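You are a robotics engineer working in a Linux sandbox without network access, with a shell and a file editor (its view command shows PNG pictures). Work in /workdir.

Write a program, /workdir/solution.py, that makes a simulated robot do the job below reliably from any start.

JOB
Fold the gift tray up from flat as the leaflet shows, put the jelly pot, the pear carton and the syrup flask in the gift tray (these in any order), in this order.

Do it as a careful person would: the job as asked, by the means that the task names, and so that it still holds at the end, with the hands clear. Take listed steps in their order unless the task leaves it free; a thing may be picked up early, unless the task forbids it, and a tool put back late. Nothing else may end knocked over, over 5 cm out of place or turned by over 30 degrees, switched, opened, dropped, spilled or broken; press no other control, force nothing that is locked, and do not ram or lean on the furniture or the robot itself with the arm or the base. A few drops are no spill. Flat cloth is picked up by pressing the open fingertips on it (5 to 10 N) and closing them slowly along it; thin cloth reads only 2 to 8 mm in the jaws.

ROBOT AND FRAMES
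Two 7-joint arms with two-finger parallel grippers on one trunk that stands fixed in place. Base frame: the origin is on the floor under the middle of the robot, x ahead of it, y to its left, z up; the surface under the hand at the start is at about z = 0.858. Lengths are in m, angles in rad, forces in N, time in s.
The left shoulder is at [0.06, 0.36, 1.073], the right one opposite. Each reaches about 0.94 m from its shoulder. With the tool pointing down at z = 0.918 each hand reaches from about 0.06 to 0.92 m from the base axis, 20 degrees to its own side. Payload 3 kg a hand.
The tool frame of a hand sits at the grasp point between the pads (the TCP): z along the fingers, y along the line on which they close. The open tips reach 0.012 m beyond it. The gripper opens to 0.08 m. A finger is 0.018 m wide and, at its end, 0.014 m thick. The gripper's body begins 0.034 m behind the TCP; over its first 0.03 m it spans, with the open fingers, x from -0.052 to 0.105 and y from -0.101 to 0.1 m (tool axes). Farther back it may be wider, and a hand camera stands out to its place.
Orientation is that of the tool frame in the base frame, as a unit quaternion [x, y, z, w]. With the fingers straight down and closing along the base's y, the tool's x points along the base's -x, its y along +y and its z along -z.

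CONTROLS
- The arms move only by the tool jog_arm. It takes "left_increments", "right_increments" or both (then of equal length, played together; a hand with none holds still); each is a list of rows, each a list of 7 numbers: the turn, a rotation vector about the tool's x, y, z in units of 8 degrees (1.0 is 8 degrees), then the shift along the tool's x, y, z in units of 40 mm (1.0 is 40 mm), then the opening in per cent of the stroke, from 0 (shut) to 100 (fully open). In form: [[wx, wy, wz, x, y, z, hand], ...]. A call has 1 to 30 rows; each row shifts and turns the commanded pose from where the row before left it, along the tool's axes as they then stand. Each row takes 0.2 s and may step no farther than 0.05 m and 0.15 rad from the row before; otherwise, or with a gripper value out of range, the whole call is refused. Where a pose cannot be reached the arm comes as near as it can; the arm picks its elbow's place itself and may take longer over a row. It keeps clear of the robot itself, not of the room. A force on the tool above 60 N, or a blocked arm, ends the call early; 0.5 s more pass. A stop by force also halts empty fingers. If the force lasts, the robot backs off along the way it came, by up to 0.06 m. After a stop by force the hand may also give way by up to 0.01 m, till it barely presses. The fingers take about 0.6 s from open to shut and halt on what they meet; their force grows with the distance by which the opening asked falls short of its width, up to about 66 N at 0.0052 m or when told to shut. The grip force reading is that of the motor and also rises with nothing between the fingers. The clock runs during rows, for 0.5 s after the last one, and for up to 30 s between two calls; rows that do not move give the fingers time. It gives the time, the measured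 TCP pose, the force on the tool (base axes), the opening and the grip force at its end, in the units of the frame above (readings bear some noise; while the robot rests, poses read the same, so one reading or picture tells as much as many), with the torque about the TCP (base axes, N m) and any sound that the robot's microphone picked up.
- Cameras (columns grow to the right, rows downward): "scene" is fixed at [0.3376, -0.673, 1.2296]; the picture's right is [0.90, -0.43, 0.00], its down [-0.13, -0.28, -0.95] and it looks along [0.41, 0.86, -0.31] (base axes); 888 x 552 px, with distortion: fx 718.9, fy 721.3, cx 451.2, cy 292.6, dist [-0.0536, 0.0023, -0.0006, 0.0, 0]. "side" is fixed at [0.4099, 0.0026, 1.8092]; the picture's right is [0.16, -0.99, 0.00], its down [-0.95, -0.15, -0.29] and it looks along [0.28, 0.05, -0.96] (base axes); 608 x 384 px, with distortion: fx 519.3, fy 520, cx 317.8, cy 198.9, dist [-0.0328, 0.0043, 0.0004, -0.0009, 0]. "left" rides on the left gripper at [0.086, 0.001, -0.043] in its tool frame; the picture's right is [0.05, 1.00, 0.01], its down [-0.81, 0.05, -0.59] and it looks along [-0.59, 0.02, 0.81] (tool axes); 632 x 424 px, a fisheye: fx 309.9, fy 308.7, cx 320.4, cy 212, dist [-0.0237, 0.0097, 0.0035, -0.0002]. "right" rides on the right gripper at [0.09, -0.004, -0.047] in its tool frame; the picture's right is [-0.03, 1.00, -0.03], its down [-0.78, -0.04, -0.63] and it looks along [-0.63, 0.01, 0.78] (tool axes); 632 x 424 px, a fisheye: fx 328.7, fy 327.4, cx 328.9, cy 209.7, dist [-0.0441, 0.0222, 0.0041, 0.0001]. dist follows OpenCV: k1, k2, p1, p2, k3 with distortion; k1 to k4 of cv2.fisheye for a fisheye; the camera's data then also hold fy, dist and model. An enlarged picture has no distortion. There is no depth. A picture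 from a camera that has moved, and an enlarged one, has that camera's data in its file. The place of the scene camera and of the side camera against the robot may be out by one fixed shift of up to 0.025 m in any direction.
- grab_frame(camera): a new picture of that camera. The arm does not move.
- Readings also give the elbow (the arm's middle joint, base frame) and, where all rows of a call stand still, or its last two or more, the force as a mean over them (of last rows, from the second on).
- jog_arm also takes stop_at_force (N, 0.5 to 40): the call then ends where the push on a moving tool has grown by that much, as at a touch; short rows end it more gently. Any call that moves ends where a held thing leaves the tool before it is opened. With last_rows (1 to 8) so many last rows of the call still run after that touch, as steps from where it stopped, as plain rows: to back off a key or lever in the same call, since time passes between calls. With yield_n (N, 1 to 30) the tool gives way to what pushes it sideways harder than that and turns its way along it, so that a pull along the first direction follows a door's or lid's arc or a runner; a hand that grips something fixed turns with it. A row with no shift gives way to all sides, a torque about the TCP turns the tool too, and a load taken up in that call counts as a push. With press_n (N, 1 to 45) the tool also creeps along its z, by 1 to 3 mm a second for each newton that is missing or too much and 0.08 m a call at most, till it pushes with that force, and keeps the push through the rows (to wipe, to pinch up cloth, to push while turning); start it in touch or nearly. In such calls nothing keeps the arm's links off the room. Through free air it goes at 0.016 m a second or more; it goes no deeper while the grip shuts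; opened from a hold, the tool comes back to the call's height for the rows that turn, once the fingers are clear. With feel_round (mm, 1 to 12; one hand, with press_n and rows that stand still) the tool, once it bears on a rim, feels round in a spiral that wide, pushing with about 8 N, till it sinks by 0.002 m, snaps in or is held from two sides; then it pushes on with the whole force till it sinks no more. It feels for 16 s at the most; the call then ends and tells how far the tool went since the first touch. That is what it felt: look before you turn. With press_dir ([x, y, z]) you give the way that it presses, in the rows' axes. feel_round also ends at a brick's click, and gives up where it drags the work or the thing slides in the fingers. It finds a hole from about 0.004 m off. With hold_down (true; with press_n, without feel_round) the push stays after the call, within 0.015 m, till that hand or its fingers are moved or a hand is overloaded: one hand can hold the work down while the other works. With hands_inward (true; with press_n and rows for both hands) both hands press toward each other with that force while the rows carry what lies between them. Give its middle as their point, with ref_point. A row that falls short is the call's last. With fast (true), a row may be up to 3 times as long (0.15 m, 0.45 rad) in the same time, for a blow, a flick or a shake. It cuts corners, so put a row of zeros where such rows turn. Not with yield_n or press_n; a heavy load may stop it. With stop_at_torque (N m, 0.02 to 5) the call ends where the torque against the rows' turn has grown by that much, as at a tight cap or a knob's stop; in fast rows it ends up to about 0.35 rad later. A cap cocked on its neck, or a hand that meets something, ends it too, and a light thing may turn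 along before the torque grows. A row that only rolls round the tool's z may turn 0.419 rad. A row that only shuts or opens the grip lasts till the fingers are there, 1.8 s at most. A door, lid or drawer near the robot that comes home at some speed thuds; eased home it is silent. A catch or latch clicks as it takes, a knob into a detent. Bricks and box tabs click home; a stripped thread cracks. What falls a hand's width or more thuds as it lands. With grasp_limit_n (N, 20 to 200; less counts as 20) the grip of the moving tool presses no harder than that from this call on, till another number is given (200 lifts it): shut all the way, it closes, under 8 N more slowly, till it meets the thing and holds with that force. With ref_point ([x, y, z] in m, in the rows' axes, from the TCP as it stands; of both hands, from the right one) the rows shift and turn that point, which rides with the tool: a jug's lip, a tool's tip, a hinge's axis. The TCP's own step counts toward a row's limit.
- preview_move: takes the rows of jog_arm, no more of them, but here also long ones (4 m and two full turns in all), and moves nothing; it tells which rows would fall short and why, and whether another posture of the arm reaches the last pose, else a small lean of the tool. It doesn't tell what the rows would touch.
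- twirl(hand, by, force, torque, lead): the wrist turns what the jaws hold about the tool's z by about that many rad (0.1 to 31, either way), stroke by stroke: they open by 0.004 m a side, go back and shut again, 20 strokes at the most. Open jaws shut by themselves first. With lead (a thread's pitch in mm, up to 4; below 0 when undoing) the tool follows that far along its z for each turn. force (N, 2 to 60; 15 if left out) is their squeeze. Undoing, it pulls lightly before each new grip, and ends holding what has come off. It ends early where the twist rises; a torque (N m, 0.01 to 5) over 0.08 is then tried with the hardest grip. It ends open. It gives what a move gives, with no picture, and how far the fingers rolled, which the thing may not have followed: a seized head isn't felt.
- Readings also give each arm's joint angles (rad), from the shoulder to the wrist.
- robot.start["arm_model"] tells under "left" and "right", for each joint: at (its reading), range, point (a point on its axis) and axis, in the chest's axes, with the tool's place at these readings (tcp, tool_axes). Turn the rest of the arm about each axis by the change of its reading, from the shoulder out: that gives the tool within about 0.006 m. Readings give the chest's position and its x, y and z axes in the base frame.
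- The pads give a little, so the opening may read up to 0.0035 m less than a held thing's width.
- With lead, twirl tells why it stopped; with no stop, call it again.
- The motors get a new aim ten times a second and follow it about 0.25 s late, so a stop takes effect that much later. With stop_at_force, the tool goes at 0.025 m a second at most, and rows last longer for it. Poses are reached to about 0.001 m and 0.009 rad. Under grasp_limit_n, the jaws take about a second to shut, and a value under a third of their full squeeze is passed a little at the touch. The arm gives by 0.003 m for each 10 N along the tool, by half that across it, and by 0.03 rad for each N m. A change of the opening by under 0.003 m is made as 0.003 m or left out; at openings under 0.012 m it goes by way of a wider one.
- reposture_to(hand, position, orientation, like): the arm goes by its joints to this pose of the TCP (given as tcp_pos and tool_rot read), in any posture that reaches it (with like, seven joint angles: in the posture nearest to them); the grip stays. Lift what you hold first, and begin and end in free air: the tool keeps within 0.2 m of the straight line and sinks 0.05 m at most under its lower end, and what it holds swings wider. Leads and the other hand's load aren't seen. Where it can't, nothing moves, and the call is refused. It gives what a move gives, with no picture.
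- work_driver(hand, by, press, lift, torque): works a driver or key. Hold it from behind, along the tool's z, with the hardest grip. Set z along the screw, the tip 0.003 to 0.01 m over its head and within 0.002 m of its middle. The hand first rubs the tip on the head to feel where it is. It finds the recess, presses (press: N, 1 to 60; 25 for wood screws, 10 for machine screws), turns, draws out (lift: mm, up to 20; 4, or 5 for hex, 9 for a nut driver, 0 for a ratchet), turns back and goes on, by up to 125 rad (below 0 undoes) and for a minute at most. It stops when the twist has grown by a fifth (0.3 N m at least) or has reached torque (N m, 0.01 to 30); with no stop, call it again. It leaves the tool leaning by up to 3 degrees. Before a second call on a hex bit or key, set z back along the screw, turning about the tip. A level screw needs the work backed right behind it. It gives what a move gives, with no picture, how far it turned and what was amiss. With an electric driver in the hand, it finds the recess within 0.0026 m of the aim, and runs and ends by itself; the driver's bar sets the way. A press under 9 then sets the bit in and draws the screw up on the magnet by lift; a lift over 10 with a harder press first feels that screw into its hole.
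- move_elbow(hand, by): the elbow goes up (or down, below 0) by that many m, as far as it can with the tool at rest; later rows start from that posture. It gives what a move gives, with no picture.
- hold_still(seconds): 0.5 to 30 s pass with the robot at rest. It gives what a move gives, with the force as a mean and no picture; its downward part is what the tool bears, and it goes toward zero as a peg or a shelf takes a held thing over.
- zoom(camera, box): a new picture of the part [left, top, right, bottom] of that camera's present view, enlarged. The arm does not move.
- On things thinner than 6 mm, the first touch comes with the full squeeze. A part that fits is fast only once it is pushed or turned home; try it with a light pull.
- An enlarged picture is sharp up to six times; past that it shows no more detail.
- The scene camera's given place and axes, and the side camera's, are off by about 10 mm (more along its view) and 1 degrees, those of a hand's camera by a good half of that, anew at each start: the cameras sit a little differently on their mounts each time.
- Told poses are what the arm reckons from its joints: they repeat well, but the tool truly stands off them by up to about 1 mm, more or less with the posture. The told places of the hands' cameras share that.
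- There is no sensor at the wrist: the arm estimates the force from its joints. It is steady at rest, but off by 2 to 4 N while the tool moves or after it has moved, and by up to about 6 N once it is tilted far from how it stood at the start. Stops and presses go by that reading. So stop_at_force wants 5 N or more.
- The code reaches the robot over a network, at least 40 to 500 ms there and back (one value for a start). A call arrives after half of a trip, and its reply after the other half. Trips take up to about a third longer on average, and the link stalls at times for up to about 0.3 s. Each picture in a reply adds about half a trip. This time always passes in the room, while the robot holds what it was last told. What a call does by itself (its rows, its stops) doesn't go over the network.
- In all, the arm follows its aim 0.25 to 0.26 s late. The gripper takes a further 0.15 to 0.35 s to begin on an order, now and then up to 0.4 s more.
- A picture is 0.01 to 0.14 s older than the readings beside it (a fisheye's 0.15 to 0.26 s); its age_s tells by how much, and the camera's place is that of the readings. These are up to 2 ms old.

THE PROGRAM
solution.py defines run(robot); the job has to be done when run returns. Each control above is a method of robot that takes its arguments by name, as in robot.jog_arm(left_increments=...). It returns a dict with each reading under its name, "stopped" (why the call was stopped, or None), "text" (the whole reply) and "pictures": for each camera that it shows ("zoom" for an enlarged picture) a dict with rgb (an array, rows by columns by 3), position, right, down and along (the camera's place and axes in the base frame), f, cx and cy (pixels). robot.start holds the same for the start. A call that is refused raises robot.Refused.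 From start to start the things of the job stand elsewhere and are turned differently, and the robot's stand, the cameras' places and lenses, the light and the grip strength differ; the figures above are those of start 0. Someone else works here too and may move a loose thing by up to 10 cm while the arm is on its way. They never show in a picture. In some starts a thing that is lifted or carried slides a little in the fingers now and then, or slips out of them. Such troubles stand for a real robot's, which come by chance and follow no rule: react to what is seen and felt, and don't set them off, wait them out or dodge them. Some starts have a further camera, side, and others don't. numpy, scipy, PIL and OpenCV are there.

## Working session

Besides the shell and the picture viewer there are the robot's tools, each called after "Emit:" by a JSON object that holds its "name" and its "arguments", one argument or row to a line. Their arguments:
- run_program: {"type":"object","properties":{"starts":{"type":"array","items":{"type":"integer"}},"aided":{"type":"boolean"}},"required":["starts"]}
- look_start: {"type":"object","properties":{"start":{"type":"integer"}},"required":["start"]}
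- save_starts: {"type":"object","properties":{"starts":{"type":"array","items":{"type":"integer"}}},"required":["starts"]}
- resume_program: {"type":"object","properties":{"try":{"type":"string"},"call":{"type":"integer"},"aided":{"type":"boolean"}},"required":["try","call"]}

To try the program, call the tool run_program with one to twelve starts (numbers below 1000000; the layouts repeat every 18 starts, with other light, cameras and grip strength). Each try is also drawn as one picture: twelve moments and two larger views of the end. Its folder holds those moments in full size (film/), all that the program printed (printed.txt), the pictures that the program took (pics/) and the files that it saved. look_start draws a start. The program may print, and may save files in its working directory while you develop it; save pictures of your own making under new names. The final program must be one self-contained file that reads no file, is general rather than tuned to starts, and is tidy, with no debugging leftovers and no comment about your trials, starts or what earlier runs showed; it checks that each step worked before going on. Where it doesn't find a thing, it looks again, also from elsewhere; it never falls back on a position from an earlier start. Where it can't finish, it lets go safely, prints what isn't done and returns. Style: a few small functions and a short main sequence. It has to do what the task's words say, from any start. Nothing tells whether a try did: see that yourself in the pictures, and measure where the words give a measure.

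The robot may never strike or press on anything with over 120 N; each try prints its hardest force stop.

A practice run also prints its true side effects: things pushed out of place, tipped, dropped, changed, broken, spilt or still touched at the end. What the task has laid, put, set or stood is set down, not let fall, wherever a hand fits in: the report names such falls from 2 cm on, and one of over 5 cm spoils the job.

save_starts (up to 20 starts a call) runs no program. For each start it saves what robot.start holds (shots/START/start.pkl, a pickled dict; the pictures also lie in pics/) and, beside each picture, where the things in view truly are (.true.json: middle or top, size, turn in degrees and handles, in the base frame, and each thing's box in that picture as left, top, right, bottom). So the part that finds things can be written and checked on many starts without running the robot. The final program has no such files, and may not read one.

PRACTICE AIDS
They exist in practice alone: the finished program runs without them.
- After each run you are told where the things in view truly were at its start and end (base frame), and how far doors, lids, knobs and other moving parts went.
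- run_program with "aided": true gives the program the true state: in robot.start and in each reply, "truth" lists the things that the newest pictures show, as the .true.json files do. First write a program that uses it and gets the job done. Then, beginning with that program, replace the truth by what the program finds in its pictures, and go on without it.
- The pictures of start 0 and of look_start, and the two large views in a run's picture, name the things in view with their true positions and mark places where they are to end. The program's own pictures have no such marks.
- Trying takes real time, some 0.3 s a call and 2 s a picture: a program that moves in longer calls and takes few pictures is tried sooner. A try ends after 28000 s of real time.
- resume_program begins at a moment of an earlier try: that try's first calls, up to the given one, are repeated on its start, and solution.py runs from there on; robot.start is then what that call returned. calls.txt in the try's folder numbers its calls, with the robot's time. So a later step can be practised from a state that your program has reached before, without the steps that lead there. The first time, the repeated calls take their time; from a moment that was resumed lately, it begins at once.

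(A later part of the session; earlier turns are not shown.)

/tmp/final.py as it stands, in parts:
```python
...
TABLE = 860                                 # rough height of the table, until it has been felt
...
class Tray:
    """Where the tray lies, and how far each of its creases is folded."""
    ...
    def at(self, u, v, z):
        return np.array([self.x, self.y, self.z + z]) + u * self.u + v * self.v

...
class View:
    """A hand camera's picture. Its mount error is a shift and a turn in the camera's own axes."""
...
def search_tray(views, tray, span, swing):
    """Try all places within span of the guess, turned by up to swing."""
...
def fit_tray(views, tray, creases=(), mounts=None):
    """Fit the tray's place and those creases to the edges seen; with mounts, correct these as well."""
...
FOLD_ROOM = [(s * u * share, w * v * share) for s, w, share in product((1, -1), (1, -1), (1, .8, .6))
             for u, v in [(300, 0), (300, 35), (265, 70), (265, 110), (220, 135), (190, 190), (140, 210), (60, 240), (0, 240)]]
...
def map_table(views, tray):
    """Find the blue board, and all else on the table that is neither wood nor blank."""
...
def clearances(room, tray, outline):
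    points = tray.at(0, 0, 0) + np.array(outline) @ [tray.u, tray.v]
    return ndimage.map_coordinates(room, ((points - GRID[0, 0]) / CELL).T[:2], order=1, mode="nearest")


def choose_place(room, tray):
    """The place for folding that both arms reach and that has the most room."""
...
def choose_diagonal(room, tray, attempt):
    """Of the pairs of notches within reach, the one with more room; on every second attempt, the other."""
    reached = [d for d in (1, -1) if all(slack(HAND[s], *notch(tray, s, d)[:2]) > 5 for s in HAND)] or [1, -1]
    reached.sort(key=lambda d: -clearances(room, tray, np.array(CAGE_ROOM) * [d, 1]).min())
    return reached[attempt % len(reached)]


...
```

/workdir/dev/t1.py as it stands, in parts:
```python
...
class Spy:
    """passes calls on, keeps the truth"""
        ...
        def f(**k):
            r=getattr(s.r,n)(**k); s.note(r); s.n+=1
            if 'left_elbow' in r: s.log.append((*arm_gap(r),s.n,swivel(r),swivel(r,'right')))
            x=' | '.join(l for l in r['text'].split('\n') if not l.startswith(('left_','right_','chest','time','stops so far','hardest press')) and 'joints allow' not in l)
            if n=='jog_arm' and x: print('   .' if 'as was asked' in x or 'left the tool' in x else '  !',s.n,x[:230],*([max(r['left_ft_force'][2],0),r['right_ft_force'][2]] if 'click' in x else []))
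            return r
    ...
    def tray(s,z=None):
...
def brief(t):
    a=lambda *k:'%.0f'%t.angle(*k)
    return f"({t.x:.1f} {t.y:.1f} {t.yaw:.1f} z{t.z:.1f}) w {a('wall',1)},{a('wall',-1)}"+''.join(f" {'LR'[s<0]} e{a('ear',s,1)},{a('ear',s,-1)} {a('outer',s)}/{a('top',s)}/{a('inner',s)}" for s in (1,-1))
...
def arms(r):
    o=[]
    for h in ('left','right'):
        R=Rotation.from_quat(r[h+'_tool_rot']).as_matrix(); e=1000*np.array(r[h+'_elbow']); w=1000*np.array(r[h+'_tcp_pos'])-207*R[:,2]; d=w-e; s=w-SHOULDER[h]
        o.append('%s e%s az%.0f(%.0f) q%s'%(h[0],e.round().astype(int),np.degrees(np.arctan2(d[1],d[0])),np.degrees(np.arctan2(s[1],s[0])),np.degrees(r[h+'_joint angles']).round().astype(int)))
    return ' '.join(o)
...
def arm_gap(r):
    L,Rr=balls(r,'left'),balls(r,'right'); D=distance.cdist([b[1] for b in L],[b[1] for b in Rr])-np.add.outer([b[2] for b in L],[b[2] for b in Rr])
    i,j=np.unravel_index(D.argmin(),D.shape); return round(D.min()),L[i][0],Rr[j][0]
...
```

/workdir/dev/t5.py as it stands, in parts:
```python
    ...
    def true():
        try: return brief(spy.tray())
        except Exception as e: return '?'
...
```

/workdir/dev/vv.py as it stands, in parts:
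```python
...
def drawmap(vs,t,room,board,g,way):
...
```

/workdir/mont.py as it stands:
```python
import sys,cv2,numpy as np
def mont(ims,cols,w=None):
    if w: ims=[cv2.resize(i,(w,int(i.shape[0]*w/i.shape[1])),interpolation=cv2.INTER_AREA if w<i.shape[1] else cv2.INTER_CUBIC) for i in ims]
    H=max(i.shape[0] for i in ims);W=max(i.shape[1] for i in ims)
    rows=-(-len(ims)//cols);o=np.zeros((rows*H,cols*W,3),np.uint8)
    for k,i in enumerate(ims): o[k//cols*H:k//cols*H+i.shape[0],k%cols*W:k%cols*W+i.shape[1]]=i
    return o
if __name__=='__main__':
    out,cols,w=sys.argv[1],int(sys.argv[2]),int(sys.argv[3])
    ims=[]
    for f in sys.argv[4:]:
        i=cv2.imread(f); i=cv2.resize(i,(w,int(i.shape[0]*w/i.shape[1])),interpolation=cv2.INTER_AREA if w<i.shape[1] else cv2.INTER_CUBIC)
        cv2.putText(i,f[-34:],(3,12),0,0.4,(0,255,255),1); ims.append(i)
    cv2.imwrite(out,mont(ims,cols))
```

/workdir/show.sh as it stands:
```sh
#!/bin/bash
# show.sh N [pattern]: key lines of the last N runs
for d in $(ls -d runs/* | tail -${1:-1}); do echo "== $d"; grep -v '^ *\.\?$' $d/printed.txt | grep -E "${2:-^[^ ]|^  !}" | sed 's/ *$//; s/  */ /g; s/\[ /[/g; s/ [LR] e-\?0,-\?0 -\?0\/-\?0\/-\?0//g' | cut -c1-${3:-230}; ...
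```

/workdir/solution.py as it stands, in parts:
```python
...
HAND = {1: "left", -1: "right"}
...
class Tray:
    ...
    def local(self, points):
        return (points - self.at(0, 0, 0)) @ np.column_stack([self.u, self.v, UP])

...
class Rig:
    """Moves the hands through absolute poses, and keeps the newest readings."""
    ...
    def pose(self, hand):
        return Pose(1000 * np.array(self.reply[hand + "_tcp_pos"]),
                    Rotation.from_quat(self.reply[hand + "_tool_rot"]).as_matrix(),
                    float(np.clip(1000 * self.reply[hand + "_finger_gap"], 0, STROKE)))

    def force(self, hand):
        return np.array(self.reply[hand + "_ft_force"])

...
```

```bash
cd /workdir && ./show.sh 1 '^[^ ]|^  !' 170 | head -30
```

```text
== runs/122_start40
(506.0 312.0 -10.1 z855.5) w 0,88 L e90,90 89/89/90 R e81,81 31/1/40
E4 rows15 wp0 224..224 z57.9 F1,-1,-1 g0.0/47 e81.4,81.3 31.4/1.4/39.5 [0.2 1. -0.5] [74.1 -80.6 47. ] (192, 'bulge', 'bulge') 244 -2
E5 rows7 wp0 224..224 z37.9 F2,-0,0 g0.0/47 e81.4,81.3 31.2/1.4/39.4 [-3.8 1. 9.5] [74.4 -80.1 24.4] (195, 'bulge', 'bulge') 245 -1
E6 rows2 wp0 224..224 z38.2 F2,-1,0 g0.0/48 e81.4,81.3 31.2/1.4/39.4 [-4.3 -0.3 16.3] [74.6 -80.2 23.1] (197, 'bulge', 'bulge') 245 -2
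E7 rows2 wp0 224..224 z38.3 F2,-0,0 g0.0/48 e81.4,81.3 31.1/1.4/39.4 [-4.8 1. 21.6] [74.5 -80.2 22.5] (197, 'bulge', 'bulge') 246 -2
E8 rows2 wp0 224..224 z38.3 F2,-0,0 g0.0/47 e81.4,81.3 31.0/1.4/39.4 [-3.9 1.8 24.7] [74.5 -80.3 22.2] (197, 'bulge', 'bulge') 246 -2
E9 rows1 wp0 224..224 z38.5 F1,-0,0 g0.0/47 e81.4,81.3 31.0/1.4/39.4 [-4.9 -0.2 30.1] [74.5 -80.4 21.6] (198, 'bulge', 'bulge') 246 -2
E10 rows1 wp0 224..224 z38.5 F1,-0,0 g0.0/46 e81.4,81.3 30.9/1.4/39.4 [-3.6 1.2 32.4] [74.5 -80.5 21.3] (199, 'bulge', 'bulge') 246 -2
E11 rows1 wp0 224..224 z38.6 F1,-0,0 g0.0/48 e81.4,81.3 30.9/1.4/39.4 [-4.8 1.5 35.9] [74.5 -80.5 21.1] (199, 'bulge', 'bulge') 246 -2
E12 rows26 wp0 88..127 z39.4 F1,1,3 g38.4/0 e89.2,89.2 85.9/12.8/115.0 [-4.3 1.5 35.5] [74.5 -80.6 21.1] (97, 'l7', 'l7') 246 1
E13 rows3 wp0 89..128 z29.9 F1,0,3 g38.7/0 e89.3,89.3 87.3/11.4/129.0 [-4.3 1.4 35.8] [74.5 -80.6 21.1] (97, 'bulge', 'bulge') 246 1
E14 rows1 wp0 89..128 z29.8 F1,0,3 g38.7/0 e89.3,89.3 87.3/11.4/129.0 [-4.4 1.3 35.6] [74.5 -80.6 21.1] (97, 'bulge', 'bulge') 246 1
E15 rows1 wp0 89..122 z29.0 F-1,0,2 g32.6/1 e89.4,89.4 88.0/9.8/132.0 [-4.6 1.3 35.8] [74.4 -80.5 21.1] (94, 'bulge', 'bulge') 246 4
E16 rows1 wp0 91..119 z26.9 F-0,-1,3 g27.8/0 e89.6,89.6 89.5/9.1/137.2 [-4. 1.4 35.5] [74.4 -80.4 21.1] (93, 'bulge', 'bulge') 246 4
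E17 rows2 wp0 93..117 z24.1 F-3,-2,6 g24.0/1 e90.1,90.1 90.6/10.7/140.7 [-3.8 1.4 35.5] [74.4 -80.4 21.1] (94, 'bulge', 'bulge') 246 3
E18 rows3 wp0 95..117 z20.0 F-3,-0,8 g21.4/3 e90.2,90.2 90.7/20.2/137.2 [-3.7 1.2 35.6] [74.3 -80.4 21.1] (95, 'bulge', 'bulge') 246 4
E19 rows4 wp0 96..117 z17.8 F-3,-1,7 g21.4/3 e90.2,90.2 90.7/24.3/135.4 [-3.3 0.5 14.9] [74.3 -80. 23.3] (92, 'bulge', 'bulge') 245 4
E20 rows3 wp0 99..115 z15.9 F-2,-3,14 g15.4/20 e90.2,90.2 90.7/34.8/131.7 [-1.7 -1. 14.1] [74.5 -80.4 23.4] (92, 'bulge', 'bulge') 244 4
E21 rows1 wp0 101..115 z14.5 F-1,-3,12 g13.4/8 e90.1,90.1 90.6/42.6/128.1 [-1.9 -0.9 14.2] [74.5 -80.4 23.4] (93, 'bulge', 'bulge') 244 3
E22 rows1 wp0 101..115 z13.9 F2,-0,1 g13.1/6 e90.1,90.1 90.6/47.0/125.2 [0. -0.9 2.1] [75.4 -80.4 24.2] (95, 'bulge', 'bulge') 245 4
E23 rows3 wp0 102..114 z12.3 F1,-1,9 g12.8/5 e90.1,90.1 90.6/48.4/124.8 [0.5 -2.2 15.9] [75.3 -79.7 23.7] (92, 'bulge', 'bulge') 242 4
E24 rows1 wp0 104..114 z10.9 F4,-1,9 g9.9/15 e90.0,90.0 90.6/53.5/123.7 [1.1 -2.2 15.7] [75.4 -79.8 23.7] (91, 'bulge', 'bulge') 243 3
E25 rows1 wp0 105..114 z10.6 F5,-1,8 g9.6/12 e90.0,90.0 90.6/56.1/122.2 [1. -2.1 15.6] [75.9 -79.4 23.7] (92, 'bulge', 'bulge') 243 3
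E26 rows1 wp0 105..114 z10.4 F5,-1,8 g9.3/10 e90.0,90.0 90.6/57.6/121.3 [1. -2.1 15.6] [75.9 -79.4 23.7] (92, 'bulge', 'bulge') 243 3
E27 rows1 wp0 105..114 z10.3 F5,-1,8 g9.0/9 e90.0,90.0 90.6/58.5/120.7 [1. -1.9 15.7] [75.9 -79.4 23.7] (92, 'bulge', 'bulge') 243 3
E28 rows3 wp0 105..114 z10.2 F3,-1,14 g9.0/10 e90.0,90.0 90.5/59.6/119.8 [1.3 -2. 15.5] [75.9 -79.4 23.7] (92, 'bulge', 'bulge') 243 4
E29 rows3 wp0 105..114 z8.7 F7,-3,22 g9.0/10 e90.0,90.0 90.5/60.3/119.2 [1.8 -1.8 15.2] [75.9 -79.4 23.7] (93, 'bulge', 'bulge') 242 4
E30 rows3 wp0 105..114 z8.6 F7,-3,29 g9.3/10 e89.9,89.9 90.5/61.5/118.0 [2.1 -1.8 15.1] [75.9 -79.5 23.8] (93, 'bulge', 'bulge') 242 3
E31 rows2 wp0 105..114 z8.3 F5,-2,33 g9.3/10 e89.8,89.8 90.3/63.8/115.8 [2. -1.8 14.9] [75.9 -79.5 23.8] (93, 'bulge', 'bulge') 242 3
```

```bash
cd /workdir && grep -v '^ *\.\?$' runs/122_start40/printed.txt | sed -n 11,32p | cut -c1-250 | sed 's/(9.*//'; grep -v '^ *\.\?$' runs/121_start40/printed.txt | cut -c1-100 | tail -6; for d in runs/111* runs/117*; do grep -h "left the tool" $d/printed.txt | cut -c1-260; done
```

```text
E13 rows3 wp0 89..128 z29.9 F1,0,3 g38.7/0 e89.3,89.3 87.3/11.4/129.0 [-4.3  1.4 35.8] [ 74.5 -80.6  21.1] 
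E14 rows1 wp0 89..128 z29.8 F1,0,3 g38.7/0 e89.3,89.3 87.3/11.4/129.0 [-4.4  1.3 35.6] [ 74.5 -80.6  21.1] 
E15 rows1 wp0 89..122 z29.0 F-1,0,2 g32.6/1 e89.4,89.4 88.0/9.8/132.0 [-4.6  1.3 35.8] [ 74.4 -80.5  21.1] 
E16 rows1 wp0 91..119 z26.9 F-0,-1,3 g27.8/0 e89.6,89.6 89.5/9.1/137.2 [-4.   1.4 35.5] [ 74.4 -80.4  21.1] 
E17 rows2 wp0 93..117 z24.1 F-3,-2,6 g24.0/1 e90.1,90.1 90.6/10.7/140.7 [-3.8  1.4 35.5] [ 74.4 -80.4  21.1] 
E18 rows3 wp0 95..117 z20.0 F-3,-0,8 g21.4/3 e90.2,90.2 90.7/20.2/137.2 [-3.7  1.2 35.6] [ 74.3 -80.4  21.1] 
E19 rows4 wp0 96..117 z17.8 F-3,-1,7 g21.4/3 e90.2,90.2 90.7/24.3/135.4 [-3.3  0.5 14.9] [ 74.3 -80.   23.3] 
E20 rows3 wp0 99..115 z15.9 F-2,-3,14 g15.4/20 e90.2,90.2 90.7/34.8/131.7 [-1.7 -1.  14.1] [ 74.5 -80.4  23.4] 
E21 rows1 wp0 101..115 z14.5 F-1,-3,12 g13.4/8 e90.1,90.1 90.6/42.6/128.1 [-1.9 -0.9 14.2] [ 74.5 -80.4  23.4] 
   . 22 stopped in row 1 (right hand): the held thing left the tool; the commanded pose is now the measured one
E22 rows1 wp0 101..115 z13.9 F2,-0,1 g13.1/6 e90.1,90.1 90.6/47.0/125.2 [ 0.  -0.9  2.1] [ 75.4 -80.4  24.2] 
E23 rows3 wp0 102..114 z12.3 F1,-1,9 g12.8/5 e90.1,90.1 90.6/48.4/124.8 [ 0.5 -2.2 15.9] [ 75.3 -79.7  23.7] 
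E24 rows1 wp0 104..114 z10.9 F4,-1,9 g9.9/15 e90.0,90.0 90.6/53.5/123.7 [ 1.1 -2.2 15.7] [ 75.4 -79.8  23.7] 
E25 rows1 wp0 105..114 z10.6 F5,-1,8 g9.6/12 e90.0,90.0 90.6/56.1/122.2 [ 1.  -2.1 15.6] [ 75.9 -79.4  23.7] 
E26 rows1 wp0 105..114 z10.4 F5,-1,8 g9.3/10 e90.0,90.0 90.6/57.6/121.3 [ 1.  -2.1 15.6] [ 75.9 -79.4  23.7] 
E27 rows1 wp0 105..114 z10.3 F5,-1,8 g9.0/9 e90.0,90.0 90.6/58.5/120.7 [ 1.  -1.9 15.7] [ 75.9 -79.4  23.7] 
E28 rows3 wp0 105..114 z10.2 F3,-1,14 g9.0/10 e90.0,90.0 90.5/59.6/119.8 [ 1.3 -2.  15.5] [ 75.9 -79.4  23.7] 
E29 rows3 wp0 105..114 z8.7 F7,-3,22 g9.0/10 e90.0,90.0 90.5/60.3/119.2 [ 1.8 -1.8 15.2] [ 75.9 -79.4  23.7] 
E30 rows3 wp0 105..114 z8.6 F7,-3,29 g9.3/10 e89.9,89.9 90.5/61.5/118.0 [ 2.1 -1.8 15.1] [ 75.9 -79.5  23.8] 
E31 rows2 wp0 105..114 z8.3 F5,-2,33 g9.3/10 e89.8,89.8 90.3/63.8/115.8 [ 2.  -1.8 14.9] [ 75.9 -79.5  23.8] 
E32 rows2 wp0 105..114 z8.0 F4,-1,36 g9.3/10 e89.7,89.7 90.1/67.9/112.0 [ 2.2 -1.8 14.9] [ 75.9 -79.5  23.8] 
  ! 33 heard: click, click 15.1 38.1
E10 rows1 wp0 225..225 z38.4 F1,-0,-0 g0.0/45 e81.4,81.3 30.9/1.4/39.4 None
E11 rows26 wp0 89..128 z38.5 F1,1,3 g38.4/0 e89.3,89.3 86.5/12.1/118.6 None
E12 rows4 wp0 89..128 z30.3 F1,2,3 g38.7/1 e89.4,89.4 87.6/11.2/129.9 None
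  ! 13 stopped in row 5 (left hand): the force on the tool passed its limit at 60 N (the readings ar
E13 rows7 wp0 93..115 z23.9 F1,1,-1 g21.4/4 e90.0,90.0 90.5/13.7/139.0 stopped in row 5 (left hand):
TROUBLE stopped in row 5 (left hand): the force on the tool passed its limit at 60 N (the readings a
   . 241 stopped in row 7 (right hand): the held thing left the tool; the commanded pose is now the measured one
   . 358 stopped in row 5 (right hand): the held thing left the tool; the commanded pose is now the measured one
Moving the syrup flask broke off: stopped in row 5 (right hand): the held thing left the tool; the commanded pose is now the measured one
   . 169 stopped in row 7 (left hand): the held thing left the tool; the commanded pose is now the measured one
   . 241 stopped in row 1 (right hand): the held thing left the tool; the commanded pose is now the measured one
   . 175 the left forearm leant on something, up to 11 N | stopped in row 4 (left hand): the held thing left the tool; the commanded pose is now the measured one
   . 221 stopped in row 5 (right hand): the held thing left the tool; the commanded pose is now the measured one
   . 266 stopped in row 9 (right hand): the held thing left the tool; the commanded pose is now the measured one
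Moving the pear carton broke off: stopped in row 9 (right hand): the held thing left the tool; the commanded pose is now the measured one
   . 183 stopped in row 4 (left hand): the held thing left the tool; the commanded pose is now the measured one
```

```bash
cd /workdir && cp dev/t6.py dev/t7.py && cat > dev/t8.py <<'E'

def run(robot):
    spy=Spy(robot); rig=Rig(spy)
    try:
        r=robot.start; print('TEXT',' | '.join(l for l in r['text'].split('\n') if not l.startswith(('left_','right_','chest'))))
        for h in ('left','right'): spy.grab_frame(camera=h)
        t=spy.tray(); print(brief(t))
        for h in HAND.values(): print(h,t.local(rig.pose(h).p),rig.force(h),rig.pose(h).gap,r[h+'_grasp_force'])
        print(arm_gap(r),arms(r))
        with suppress(Exception): spy.grab_frame(camera='side')
    finally: print(' '*3000+'.')
E
cat src/*.py dev/t1.py dev/t8.py > solution.py
```

```text
(no output)
```

Emit:
{"name": "resume_program", "arguments": {
  "try": "118_start40",
  "call": 262,
  "aided": true
}}

```text
start 40: the program ran to its end; ended at 455 s after 3 calls; force stops 0; side effects: gift tray is still touched; gift tray left side is still touched; gift tray left inner is still touched; picture: runs/123_start40/film.png
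truly, at the start (base frame, m): gift tray middle [0.735, 0.206, 0.857], turned 65.0 degrees; jelly pot middle [0.551, -0.071, 0.899], turned -104.0 degrees; gift tray inside top [0.732, 0.208, 0.859], turned 65.0 degrees; pear carton middle [0.633, -0.087, 0.912], turned -139.0 degrees; syrup flask middle [0.704, -0.12, 0.931], turned -46.0 degrees; gift tray right board middle [0.627, -0.096, 0.862], turned -106.0 degrees; hazelnut cup middle [0.58, -0.33, 0.893], turned -176.0 degrees; gift tray back wall middle [0.653, 0.244, 0.857], turned to 0.0 degrees (shut 90.0, open 0.0); gift tray left inner wall middle [0.654, 0.032, 0.857], turned to 0.0 degrees (shut 90.0, open 0.0); gift tray right back ear middle [0.713, 0.37, 0.857], turned to 0.0 degrees (shut 90.0, open 0.0); gift tray left wall top middle [0.666, 0.057, 0.857], turned to 0.0 degrees (shut 90.0, open 0.0); gift tray left back ear middle [0.596, 0.118, 0.857], turned to 0.0 degrees (shut 90.0, open 0.0); gift tray left outer wall middle [0.677, 0.081, 0.857], turned to 0.0 degrees (shut 90.0, open 0.0); gift tray right outer wall middle [0.794, 0.331, 0.857], turned to 0.0 degrees (shut 90.0, open 0.0); gift tray left front ear middle [0.757, 0.042, 0.857], turned to 0.0 degrees (shut 90.0, open 0.0); gift tray right wall top middle [0.805, 0.355, 0.857], turned to 0.0 degrees (shut 90.0, open 0.0)
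truly, at the end (base frame, m): gift tray middle [0.506, 0.31, 0.857], turned 79.0 degrees; jelly pot middle [0.551, -0.071, 0.899], turned -104.0 degrees; gift tray inside top [0.503, 0.31, 0.859], turned 79.0 degrees; pear carton middle [0.633, -0.087, 0.912], turned -139.0 degrees; syrup flask middle [0.704, -0.12, 0.931], turned -46.0 degrees; gift tray left inner wall middle [0.488, 0.21, 0.889], turned to 135.1 degrees (shut 90.0, open 0.0); gift tray left outer wall middle [0.486, 0.199, 0.881], turned to 90.5 degrees (shut 90.0, open 0.0); gift tray left wall top middle [0.486, 0.2, 0.908], turned to 22.6 degrees (shut 90.0, open 0.0); gift tray left back ear middle [0.449, 0.209, 0.881], turned to 90.0 degrees (shut 90.0, open 0.0); gift tray back wall middle [0.44, 0.322, 0.881], turned to 87.9 degrees (shut 90.0, open 0.0); gift tray right inner wall middle [0.526, 0.414, 0.882], turned to 90.3 degrees (shut 90.0, open 0.0); gift tray right outer wall middle [0.527, 0.421, 0.881], turned to 89.4 degrees (shut 90.0, open 0.0); gift tray right wall top middle [0.527, 0.418, 0.905], turned to 88.9 degrees (shut 90.0, open 0.0); gift tray right front ear middle [0.564, 0.411, 0.881], turned to 89.5 degrees (shut 90.0, open 0.0); gift tray front wall middle [0.573, 0.297, 0.881], turned to 88.0 degrees (shut 90.0, open 0.0); juice glass middle [0.744, 0.541, 0.898], turned 78.0 degrees
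truly, parts that move: gift tray back wall turns from 90 (shut) to 0 (open) degrees: 0 at the start, 0 to 87.9 on the way, 87.9 at the end; gift tray left inner wall turns from 90 (shut) to 0 (open) degrees: 0 at the start, 0 to 136.5 on the way, 135.1 at the end; gift tray right back ear turns from 90 (shut) to 0 (open) degrees: 0 at the start, 0 to 89.5 on the way, 89.5 at the end; gift tray left wall top turns from 90 (shut) to 0 (open) degrees: 0 at the start, 0 to 22.7 on the way, 22.6 at the end; gift tray left back ear turns from 90 (shut) to 0 (open) degrees: 0 at the start, 0 to 90 on the way, 90 at the end; gift tray left outer wall turns from 90 (shut) to 0 (open) degrees: 0 at the start, 0 to 90.5 on the way, 90.5 at the end; gift tray right outer wall turns from 90 (shut) to 0 (open) degrees: 0 at the start, 0 to 89.4 on the way, 89.4 at the end; gift tray left front ear turns from 90 (shut) to 0 (open) degrees: 0 at the start, 0 to 90 on the way, 90 at the end
                                                                                                                                                                                                                                                                                                                                                                                                                                                                                                                                                                                                                                                                                                                                                                                                                                                                                                                                                                                                                                                                                                                                                                                                                                                                                                                                                                                                                                                                  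                                                                                                                                                                                                                                                                                                                                                                                                                                                                                                                                                                                                                                                                                                                                                                                                                                                                                                                                                                                                                                                                                                                                .
```

Emit:
{"name": "resume_program", "arguments": {
  "try": "118_start38",
  "call": 135,
  "aided": true
}}

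```text
start 38: the program ran to its end; ended at 249 s after 3 calls; force stops 1, the hardest at 93 N; side effects: none; picture: runs/124_start38/film.png
truly, at the start (base frame, m): gift tray middle [0.557, 0.203, 0.857], turned 92.0 degrees; jelly pot middle [0.495, -0.166, 0.898], turned 3.0 degrees; gift tray inside top [0.553, 0.203, 0.858], turned 92.0 degrees; pear carton middle [0.581, -0.178, 0.91], turned -6.0 degrees; syrup flask middle [0.669, -0.157, 0.932], turned 120.0 degrees; gift tray right board middle [0.575, -0.169, 0.861], turned -91.0 degrees; gift tray right outer wall middle [0.553, 0.34, 0.857], turned to 0.0 degrees (shut 90.0, open 0.0); gift tray front wall middle [0.648, 0.206, 0.857], turned to 0.0 degrees (shut 90.0, open 0.0); gift tray right wall top middle [0.552, 0.368, 0.857], turned to 0.0 degrees (shut 90.0, open 0.0); gift tray back wall middle [0.467, 0.2, 0.857], turned to 0.0 degrees (shut 90.0, open 0.0); gift tray right front ear middle [0.642, 0.345, 0.857], turned to 0.0 degrees (shut 90.0, open 0.0); gift tray right back ear middle [0.464, 0.339, 0.857], turned to 0.0 degrees (shut 90.0, open 0.0); hazelnut cup middle [0.581, -0.334, 0.893], turned -138.0 degrees; gift tray right inner wall middle [0.551, 0.395, 0.857], turned to 0.0 degrees (shut 90.0, open 0.0); gift tray left inner wall middle [0.563, 0.011, 0.857], turned to 0.0 degrees (shut 90.0, open 0.0); gift tray left wall top middle [0.562, 0.038, 0.857], turned to 0.0 degrees (shut 90.0, open 0.0)
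truly, at the end (base frame, m): gift tray middle [0.514, 0.205, 0.857], turned 87.0 degrees; jelly pot middle [0.495, -0.166, 0.898], turned 3.0 degrees; gift tray inside top [0.51, 0.205, 0.858], turned 87.0 degrees; pear carton middle [0.581, -0.178, 0.91], turned -6.0 degrees; syrup flask middle [0.669, -0.157, 0.932], turned 120.0 degrees; gift tray right inner wall middle [0.524, 0.396, 0.857], turned to -0.0 degrees (shut 90.0, open 0.0); gift tray right wall top middle [0.522, 0.369, 0.857], turned to -0.0 degrees (shut 90.0, open 0.0); gift tray left back ear middle [0.467, 0.092, 0.884], turned to 79.9 degrees (shut 90.0, open 0.0); gift tray back wall middle [0.444, 0.208, 0.881], turned to 80.6 degrees (shut 90.0, open 0.0); gift tray right outer wall middle [0.521, 0.342, 0.857], turned to 0.0 degrees (shut 90.0, open 0.0); gift tray right front ear middle [0.561, 0.318, 0.883], turned to 78.6 degrees (shut 90.0, open 0.0); gift tray right back ear middle [0.478, 0.322, 0.884], turned to 79.7 degrees (shut 90.0, open 0.0); gift tray left outer wall middle [0.508, 0.067, 0.857], turned to 0.0 degrees (shut 90.0, open 0.0); juice glass middle [0.576, 0.516, 0.898], turned 87.0 degrees; gift tray left front ear middle [0.549, 0.087, 0.883], turned to 78.1 degrees (shut 90.0, open 0.0); gift tray left wall top middle [0.506, 0.04, 0.857], turned to -0.0 degrees (shut 90.0, open 0.0)
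truly, parts that move: gift tray right outer wall turns from 90 (shut) to 0 (open) degrees: 0 at the start, 0 to 1.4 on the way, 0 at the end; gift tray front wall turns from 90 (shut) to 0 (open) degrees: 0 at the start, -0.1 to 159.3 on the way, 83.1 at the end; gift tray right wall top turns from 90 (shut) to 0 (open) degrees: 0 at the start, 0 to 0 on the way, -0 at the end; gift tray back wall turns from 90 (shut) to 0 (open) degrees: 0 at the start, -0.1 to 161.3 on the way, 80.6 at the end; gift tray right front ear turns from 90 (shut) to 0 (open) degrees: 0 at the start, -73.4 to 154.4 on the way, 78.6 at the end; gift tray right back ear turns from 90 (shut) to 0 (open) degrees: 0 at the start, -78.9 to 155.6 on the way, 79.7 at the end; gift tray right inner wall turns from 90 (shut) to 0 (open) degrees: 0 at the start, 0 to 0 on the way, -0 at the end; gift tray left inner wall turns from 90 (shut) to 0 (open) degrees: 0 at the start, 0 to 0.1 on the way, 0.1 at the end
                                                                                                                                                                                                                                                                                                                                                                                                                                                                                                                                                                                                                                                                                                                                                                                                                                                                                                                                                                                                                                                                                                                                                                                                                                                                                                                                                                                                                                                          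                                                                                                                                                                                                                                                                                                                                                                                                                                                                                                                                                                                                                                                                                                                                                                                                                                                                                                                                                                                                                                                                                                                                        .
```

```bash
cd /workdir && ./show.sh 2 '^[^ ]|^  !' 500
```

```text
== runs/123_start40
TEXT time: 454.7 | left joints allow a turn about the tool's z of: [2.618, -3.665] | right joints allow a turn about the tool's z of: [1.222, -5.061] | stopped in row 6 (right hand): the held thing left the tool; the commanded pose is now the measured one
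(506.4 309.8 -10.6 z855.5) w 88,88 L e90,90 89/89/90 R e90,90 90/23/135
left [76.6 -77.4 22.1] [3.1 -3.3 2.7] 79.39999999999999 0.2
right [-104.5 -1. 28.9] [-0.2 0. -0.3] 21.4 3.8
(94, 'bulge', 'bulge') l e[97 607 1284] az-30(5) q[79 -48 -90 149 -61 62 -62] r e[228 -149 1257] az52(52) q[51 41 2 86 3 55 61]
== runs/124_start38
TEXT time: 248.6 | left joints allow a turn about the tool's z of: [4.189, -2.094] | right joints allow a turn about the tool's z of: [2.967, -3.491] | stops so far: 1, the hardest at 93 N | stopped in row 15 (left hand): the force on the tool passed its limit at 93 N (the readings are from after the stop); the commanded pose is now the measured one
(514.0 205.0 -2.8 z855.5) w 0,81 L e79,80 0/-0/-0 R e78,80 0/-0/0
left [195.1 2.1 52.5] [0. 0. -0.7] 56.0 0.0
right [-66.1 -81. 59. ] [1.7 0.7 0.4] 79.8 0.0
(108, 'bulge', 'l7') l e[146 452 1374] az-6(6) q[93 -15 -100 143 -20 37 5] r e[225 -214 1314] az55(50) q[35 28 19 104 1 56 -36]
```

```bash
cd /workdir && cat dev/vv.py | head -40; cat runs/118_start38/pics/002_left.json | head -c 700; python3 - <<'E'
import cv2,numpy as np
d='runs/118_start38/pics/'
ims=[cv2.imread(d+n+'.png') for n in ('002_left','006_left','009_left','023_left','028_left','000_left')]
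cv2.imwrite('v/a.png',np.vstack([np.hstack(ims[:3]),np.hstack(ims[3:])]))
E
```

```text
import pickle,sys,time,glob
sys.path[:0]=['/workdir','/workdir/dev']
from mont import mont
for f in sorted(glob.glob('/workdir/src/*.py')): exec(compile(open(f).read(),f,'exec'))
exec(open('/workdir/dev/t1.py').read())
def draw(v,t,z=2):
    im=cv2.resize(np.ascontiguousarray(v.lens['rgb'][...,::-1]),None,fx=z,fy=z,interpolation=cv2.INTER_CUBIC)
    P,O,N=edges(t); px=v.pixels(on_face(v,P,N)); seen,q,_=match_edges(v,t,3)
    for i,p in enumerate(px): cv2.circle(im,tuple(int(round(x)) for x in np.clip((p+.5)*z-.5,-9,9999)),1,(0,255,0) if i in seen else (255,0,0),-1)
    return im
def drawg(v,gs,z=2):
    im=cv2.resize(np.ascontiguousarray(v.lens['rgb'][...,::-1]),None,fx=z,fy=z,interpolation=cv2.INTER_CUBIC)
    for g in gs:
        P,W,S=gift_edges(g.kind,np.array([g[1:]]),v.p)
        for p in v.pixels(P[S]): cv2.circle(im,tuple(int(round(x)) for x in np.clip((p+.5)*z-.5,-9,9999)),2,(0,255,0),-1)
    return im
def trueg(T,k):
    t=T[k.name]; return Gift(k,*(1000*np.array([*t['centre'][:2],t['foot_top_z'][0]])),t['yaw']%180,*(1000*np.array(t['size'])))
def drawmap(vs,t,room,board,g,way):
    import warnings; warnings.simplefilter('ignore')
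    rgb=np.nanmedian([sample(v.rgb,v.pixels(GRID+UP*t.z)) for v in vs],0); im=np.nan_to_num(rgb[...,::-1]).clip(0,255).astype('u1').copy()
    im[(room>0)&(room<5)]=(255,0,255)
    def dots(t,o,c):
        for p in ((t.at(0,0,0)+np.array(o)@[t.u,t.v]-GRID[0,0])/CELL).astype(int): im[max(p[0],0),p[1]]=c
    for w in way: dots(w,SLIDE_ROOM,(0,0,0))
    dots(g,FOLD_ROOM,(0,255,0)); p=((board-GRID[0,0])/CELL).astype(int); cv2.circle(im,(p[1],p[0]),2,(0,255,255),-1)
    return cv2.resize(im[::-1,::-1],None,fx=1.3,fy=1.3,interpolation=0)
def loadlog(run):
    out=[]
    for tag,n,vs,T,mounts,extra in pickle.load(open(f'/workdir/runs/{run}/log.pkl','rb')):
        views=[View(h,{**p,'rgb':cv2.imdecode(p['rgb'],1)},mounts[h]) for h,p in vs]
        sp=Spy.__new__(Spy); sp.T=T
        try: tr=sp.tray()
        except Exception: tr=None
        out.append(dict(tag=tag,n=n,views=views,T=T,true=tr,extra=extra))
    return out
{"position": [0.3091, 0.5646, 1.1965], "right": [0.0496, 0.9987, -0.0121], "down": [0.8327, -0.0347, 0.5527], "along": [0.5516, -0.0375, -0.8333], "f": 313.2, "cx": 307.6, "cy": 201.4, "fy": 312.0, "dist": [-0.011, -0.0001, -0.0003, -0.0], "model": "fisheye", "age_s": 0.181}
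```

View /workdir/v/a.png

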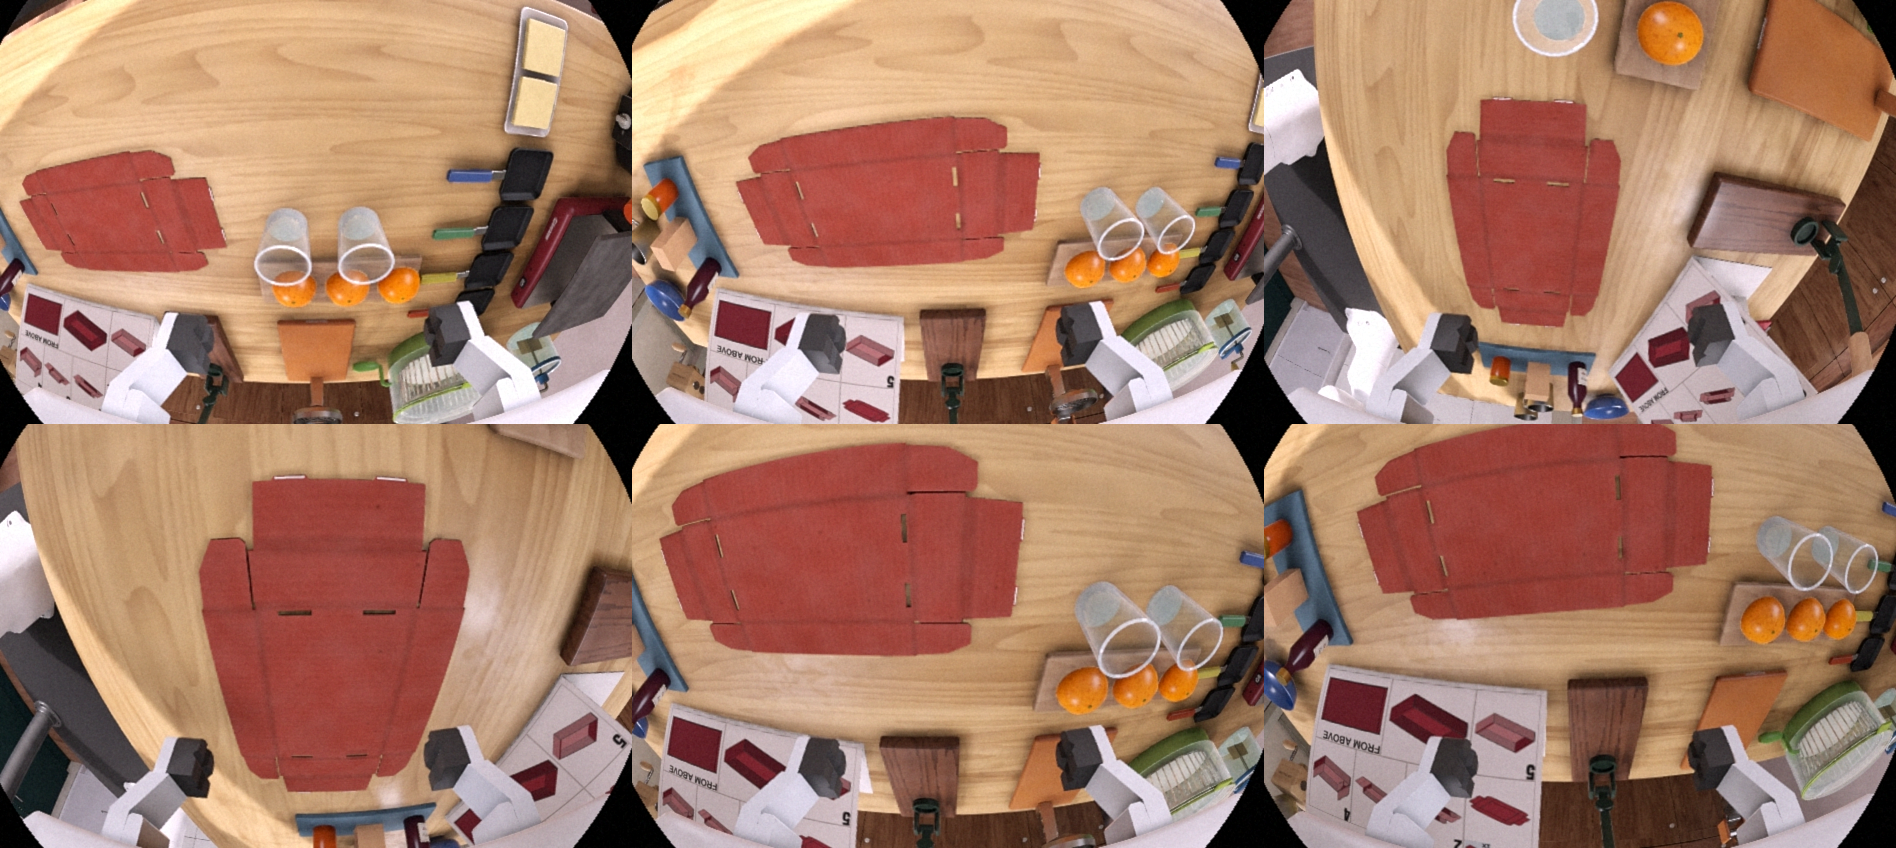

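```bash
cd /workdir && cat > dev/m1.py <<'E'
exec(open('/workdir/dev/vv.py').read())
import json,os
def picviews(run,n=6):
    fs=[f for f in sorted(glob.glob(f'/workdir/runs/{run}/pics/*.png')) if not os.path.basename(f).startswith('000')][:n]
    return [View(f.split('_')[-1][:-4],{**json.load(open(f[:-4]+'.json')),'rgb':cv2.imread(f)[...,::-1]},np.zeros(6)) for f in fs]
def first(run):
    vs=picviews(run); m={h:np.zeros(6) for h in HAND.values()}
    t=fit_tray(vs, search_tray(vs, Tray(620, 150, 0, TABLE), 264, 90), mounts=m)
    return vs,t
E
python3 - <<'E'
exec(open('/workdir/dev/m1.py').read())
vs,t=first('118_start38'); tb=map_table(vs,t); g=choose_place(tb.room,t); print(brief(t),brief(g)); c=clearances(tb.room,g,FOLD_ROOM); 
for i in np.argsort(c)[:8]: print(FOLD_ROOM[i],c[i])
cv2.imwrite('v/a.png',cv2.resize(drawmap(vs,t,tb.room,tb.board,g,[]),None,fx=3,fy=3,interpolation=0))
T=json.load(open('shots/2/pics/000_left.true.json')); L=T if isinstance(T,list) else T.get('things')
for x in L:
    if 'glass' in x['name'] or 'board' in x['name']: print(x)
E
```

```text
(556.9 202.8 1.7 z860.0) w 0,0 L e0,0 0/0/0 R e0,0 0/0/0 (500.0 210.0 0.0 z860.0) w 0,0 L e0,0 0/0/0 R e0,0 0/0/0
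(265, 70) 12.54541632485128
(300, 35) 13.0
(265, 110) 16.5083559213747
(-300, 0) 18.0
(-300, 0) 18.0
(-300, -35) 18.0
(-300, 35) 19.39701371280635
(300, 0) 48.0
{'name': 'gift tray right board', 'centre': [0.575, -0.169, 0.861], 'size': [0.117, 0.263, 0.012], 'yaw': -91.0, 'tilt': 0, 'foot_top_z': [0.855, 0.867], 'box': [-22, 138, 90, 291]}
```

View /workdir/v/a.png

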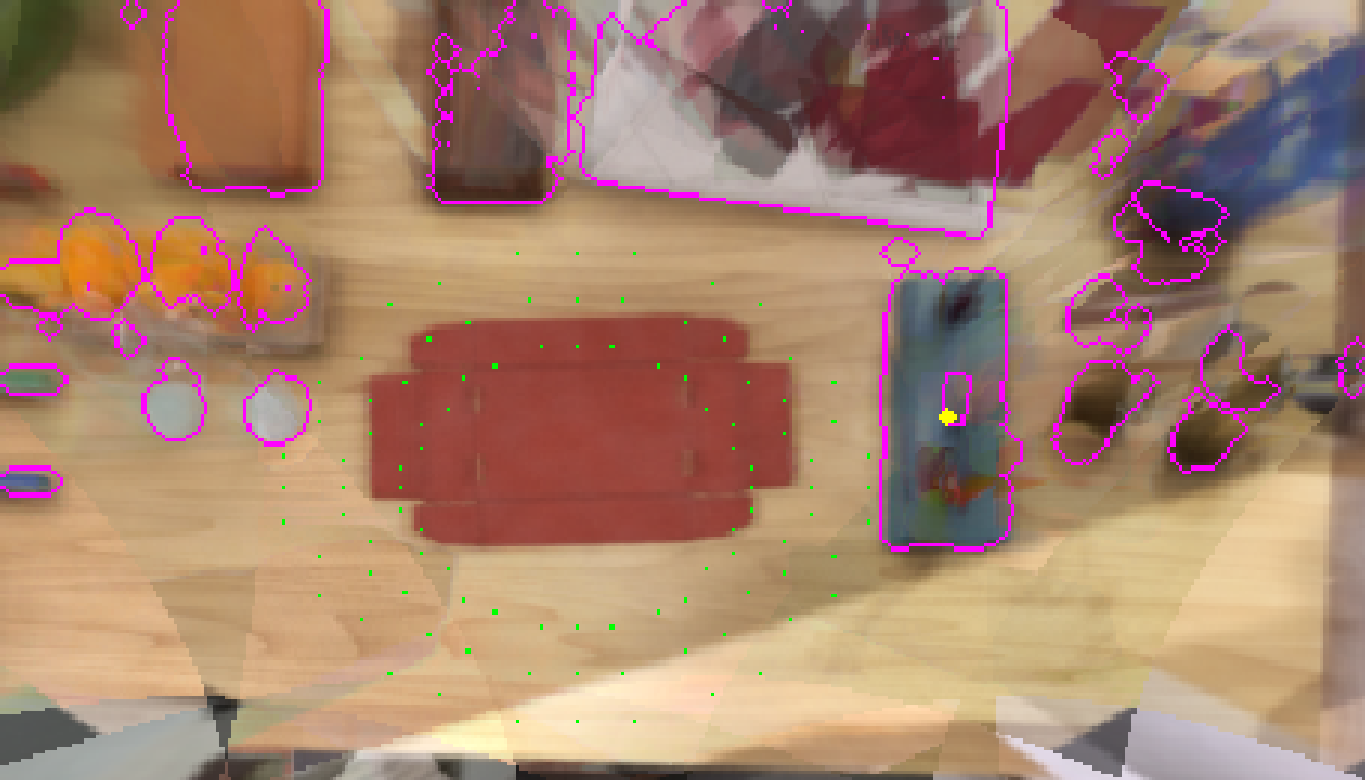

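```bash
cd /workdir && python3 - <<'E'
import re,glob,numpy as np
np.set_printoptions(precision=0,suppress=True,linewidth=200)
for d in sorted(glob.glob('runs/*')):
    if int(d[5:8])<85: continue
    L=open(d+'/printed.txt').read().split('\n'); g=None; out=[]
    for l in L:
        w=l.split()
        if len(w)<3: continue
        m=re.search(r'\(([-\d.]+) ([-\d.]+) ([-\d.]+) z',l)
        if not m: continue
        p=np.array([float(x) for x in m.groups()])
        if w[1]=='place': g=p; out=[]
        elif g is not None and w[1] in('slid','fold_wall','fold_ears','raise_end','lock_end','crease_wall'): out.append((w[1],p-g))
    if g is not None and len(out)>8:
        last=lambda n:[p for k,p in out if k==n][-1]
        print(d[5:],g,*[last(n) for n in ('slid','crease_wall','fold_wall','fold_ears','raise_end')],len(out))
E
```

```text
086_start1 [500. 290. -10.] [3. 2. 1.] [5. 3. 1.] [11.  2.  1.] [13.  3.  1.] [17.  5.  1.] 11
086_start2 [490. 210.   0.] [ 7. -0.  1.] [7. 1. 2.] [10.  1.  1.] [15.  2.  1.] [17.  2.  1.] 12
086_start3 [490. 190. -10.] [6. 1. 1.] [5. 3. 2.] [22. -2.  0.] [28. -2.  0.] [43. -0. -1.] 12
086_start4 [500. 310. -10.] [ 8. -2. -1.] [10. -2. -1.] [25. -5. -3.] [ 32. -10.  -6.] [39. -9. -6.] 12
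089_start0 [490. 240.  -5.] [ 7. -3.  2.] [ 8. -2.  2.] [ 9. -2.  2.] [12. -4.  1.] [13. -1.  1.] 11
089_start1 [500. 290. -10.] [3. 2. 1.] [7. 0. 1.] [10. -0.  1.] [13. -0.  1.] [18.  3.  1.] 11
089_start3 [490. 190. -10.] [6. 1. 1.] [6. 2. 1.] [14. -1. -0.] [19. -3. -1.] [29. -1. -1.] 11
089_start4 [500. 310. -10.] [10. -2. -1.] [13. -2. -1.] [26. -5. -2.] [30. -5. -3.] [40.  1. -2.] 15
097_start0 [500. 230.   0.] [ 6. -1.  2.] [ 7. -1.  2.] [ 8. -1.  1.] [ 9. -1.  1.] [11.  1.  1.] 11
097_start2 [490. 210.   0.] [8. 0. 1.] [8. 1. 1.] [11.  2.  0.] [15.  2. -0.] [36.  2. -2.] 13
097_start4 [500. 310. -10.] [ 8. -2. -1.] [11. -1. -1.] [24. -5. -2.] [27. -5. -2.] [31. -2. -2.] 11
097_start5 [490. 180.  -5.] [ 9. -1.  1.] [11.  2.  2.] [30. -2. -4.] [39. -2. -4.] [50.  0. -4.] 12
097_start6 [500. 210.  -5.] [9. 1. 2.] [10.  2.  2.] [23. -1. -0.] [27. -1. -1.] [33.  1. -1.] 12
097_start7 [490. 250. -10.] [ 8. -2.  1.] [10. -3.  2.] [11. -4.  1.] [15. -3.  1.] [19. -1.  2.] 11
099_start10 [490. 190.   0.] [7. 1. 2.] [7. 1. 2.] [7. 1. 2.] [8. 1. 2.] [9. 3. 2.] 11
099_start2 [490. 210.   0.] [ 7. -0.  1.] [ 6. -1.  1.] [ 8. -1.  1.] [ 9. -2.  1.] [12.  0.  1.] 11
099_start8 [490. 230.  10.] [-3.  0.  1.] [-3. -1.  1.] [-2. -1.  1.] [-0. -1.  1.] [2. 1. 1.] 11
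099_start9 [500. 310. -10.] [ 0. -2. -1.] [ 0. -3. -1.] [ 0. -3. -1.] [ 0. -3. -1.] [ 7. -1. -2.] 13
111_start11 [490. 220.   5.] [ 9.  0. -2.] [10.  2. -1.] [19.  1. -2.] [26.  1. -2.] [38.  3. -3.] 11
111_start13 [490. 150.   0.] [6. 0. 2.] [5. 0. 3.] [5. 0. 3.] [7. 0. 2.] [11.  2.  2.] 11
111_start14 [500. 290.  -5.] [ 8. -1.  2.] [8. 1. 3.] [8. 1. 3.] [9. 0. 3.] [ 8. -1.  3.] 11
111_start15 [500. 230.   0.] [ 6. -2.  0.] [7. 1. 0.] [ 8.  1. -0.] [10.  0. -0.] [15.  1.  1.] 11
111_start16 [490. 140. -10.] [8. 0. 1.] [ 8. -1.  1.] [19. -4. -1.] [23. -4. -1.] [30. -2. -1.] 11
111_start9 [500. 310. -10.] [-0. -1. -1.] [ 1. -2. -0.] [ 4. -3. -1.] [ 6. -3. -1.] [ 8.  0. -1.] 12
117_start12 [515. 300. -10.] [11.  0.  2.] [11.  0.  3.] [14.  0.  2.] [14.  0.  2.] [16.  3.  2.] 11
117_start14 [500. 290.  -5.] [ 9. -1.  2.] [ 9. -2.  3.] [10. -3.  3.] [12. -2.  3.] [14.  0.  3.] 11
117_start16 [490. 140.  -5.] [ 5. -1. -1.] [ 5.  2. -1.] [12. -2. -2.] [15. -3. -2.] [21. -4. -3.] 13
```

```bash
cd /workdir && python3 - <<'E'
exec(open('/workdir/dev/m1.py').read())
out={}
for run in [f'118_start{k}' for k in range(37,43)]+['117_start12','117_start14','117_start16']:
    vs,t=first(run); tb=map_table(vs,t); g=choose_place(tb.room,t); d=choose_diagonal(tb.room,t,0)
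    v2=picviews(run,12)[6:]; m={h:np.zeros(6) for h in HAND.values()}
    r=fit_tray(v2,search_tray(v2,g,48,12),mounts=m)
    print(run,brief(t)[:22],brief(g)[:22],'diag',d,'off',g.local(r.at(0,0,0))[:2],round(r.yaw-g.yaw,1),'far corner',g.local(r.at(173*d,64,0))[:2]-[173*d,64],'near',g.local(r.at(-173*d,-64,0))[:2]+[173*d,64])
E
```

```text
118_start37 (554.7 248.5 16.0 z860 (500.0 290.0 -10.0 z86 diag 1 off [12.9 13.9] 1.6 far corner [14.7  9. ] near [11.2 18.9]
118_start38 (556.9 202.8 1.7 z860. (500.0 210.0 0.0 z860. diag -1 off [-6.3 12. ] -2.8 far corner [-9.2  3.4] near [-3.4 20.6]
118_start39 (634.8 166.8 9.6 z860. (490.0 190.0 -10.0 z86 diag 1 off [10.5 16.4] 2.9 far corner [13.5  7.7] near [ 7.6 25.1]
118_start40 (736.6 205.6 -25.1 z86 (500.0 310.0 -10.0 z86 diag 1 off [10.  16.2] 2.7 far corner [12.9  7.8] near [ 7.1 24.5]
118_start41 (671.6 101.1 3.5 z860. (490.0 190.0 -5.0 z860 diag -1 off [-11.6  16.1] -2.5 far corner [-14.2   8.4] near [-8.9 23.8]
118_start42 (620.9 161.8 22.7 z860 (500.0 210.0 -5.0 z860 diag -1 off [0.2 6.3] -0.5 far corner [-0.4  4.8] near [0.7 7.9]
117_start12 (664.4 200.1 -49.6 z86 (515.0 300.0 -10.0 z86 diag 1 off [ 2.8 11.4] 2.3 far corner [5.2 4.4] near [ 0.3 18.3]
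117_start14 (598.5 204.3 -14.0 z86 (500.0 290.0 -5.0 z860 diag 1 off [-0.6  8. ] 1.5 far corner [1.  3.5] near [-2.2 12.5]
117_start16 (595.2 167.7 -1.0 z860 (490.0 140.0 -10.0 z86 diag 1 off [12.8 16.9] 2.7 far corner [15.7  8.5] near [ 9.9 25.2]
```

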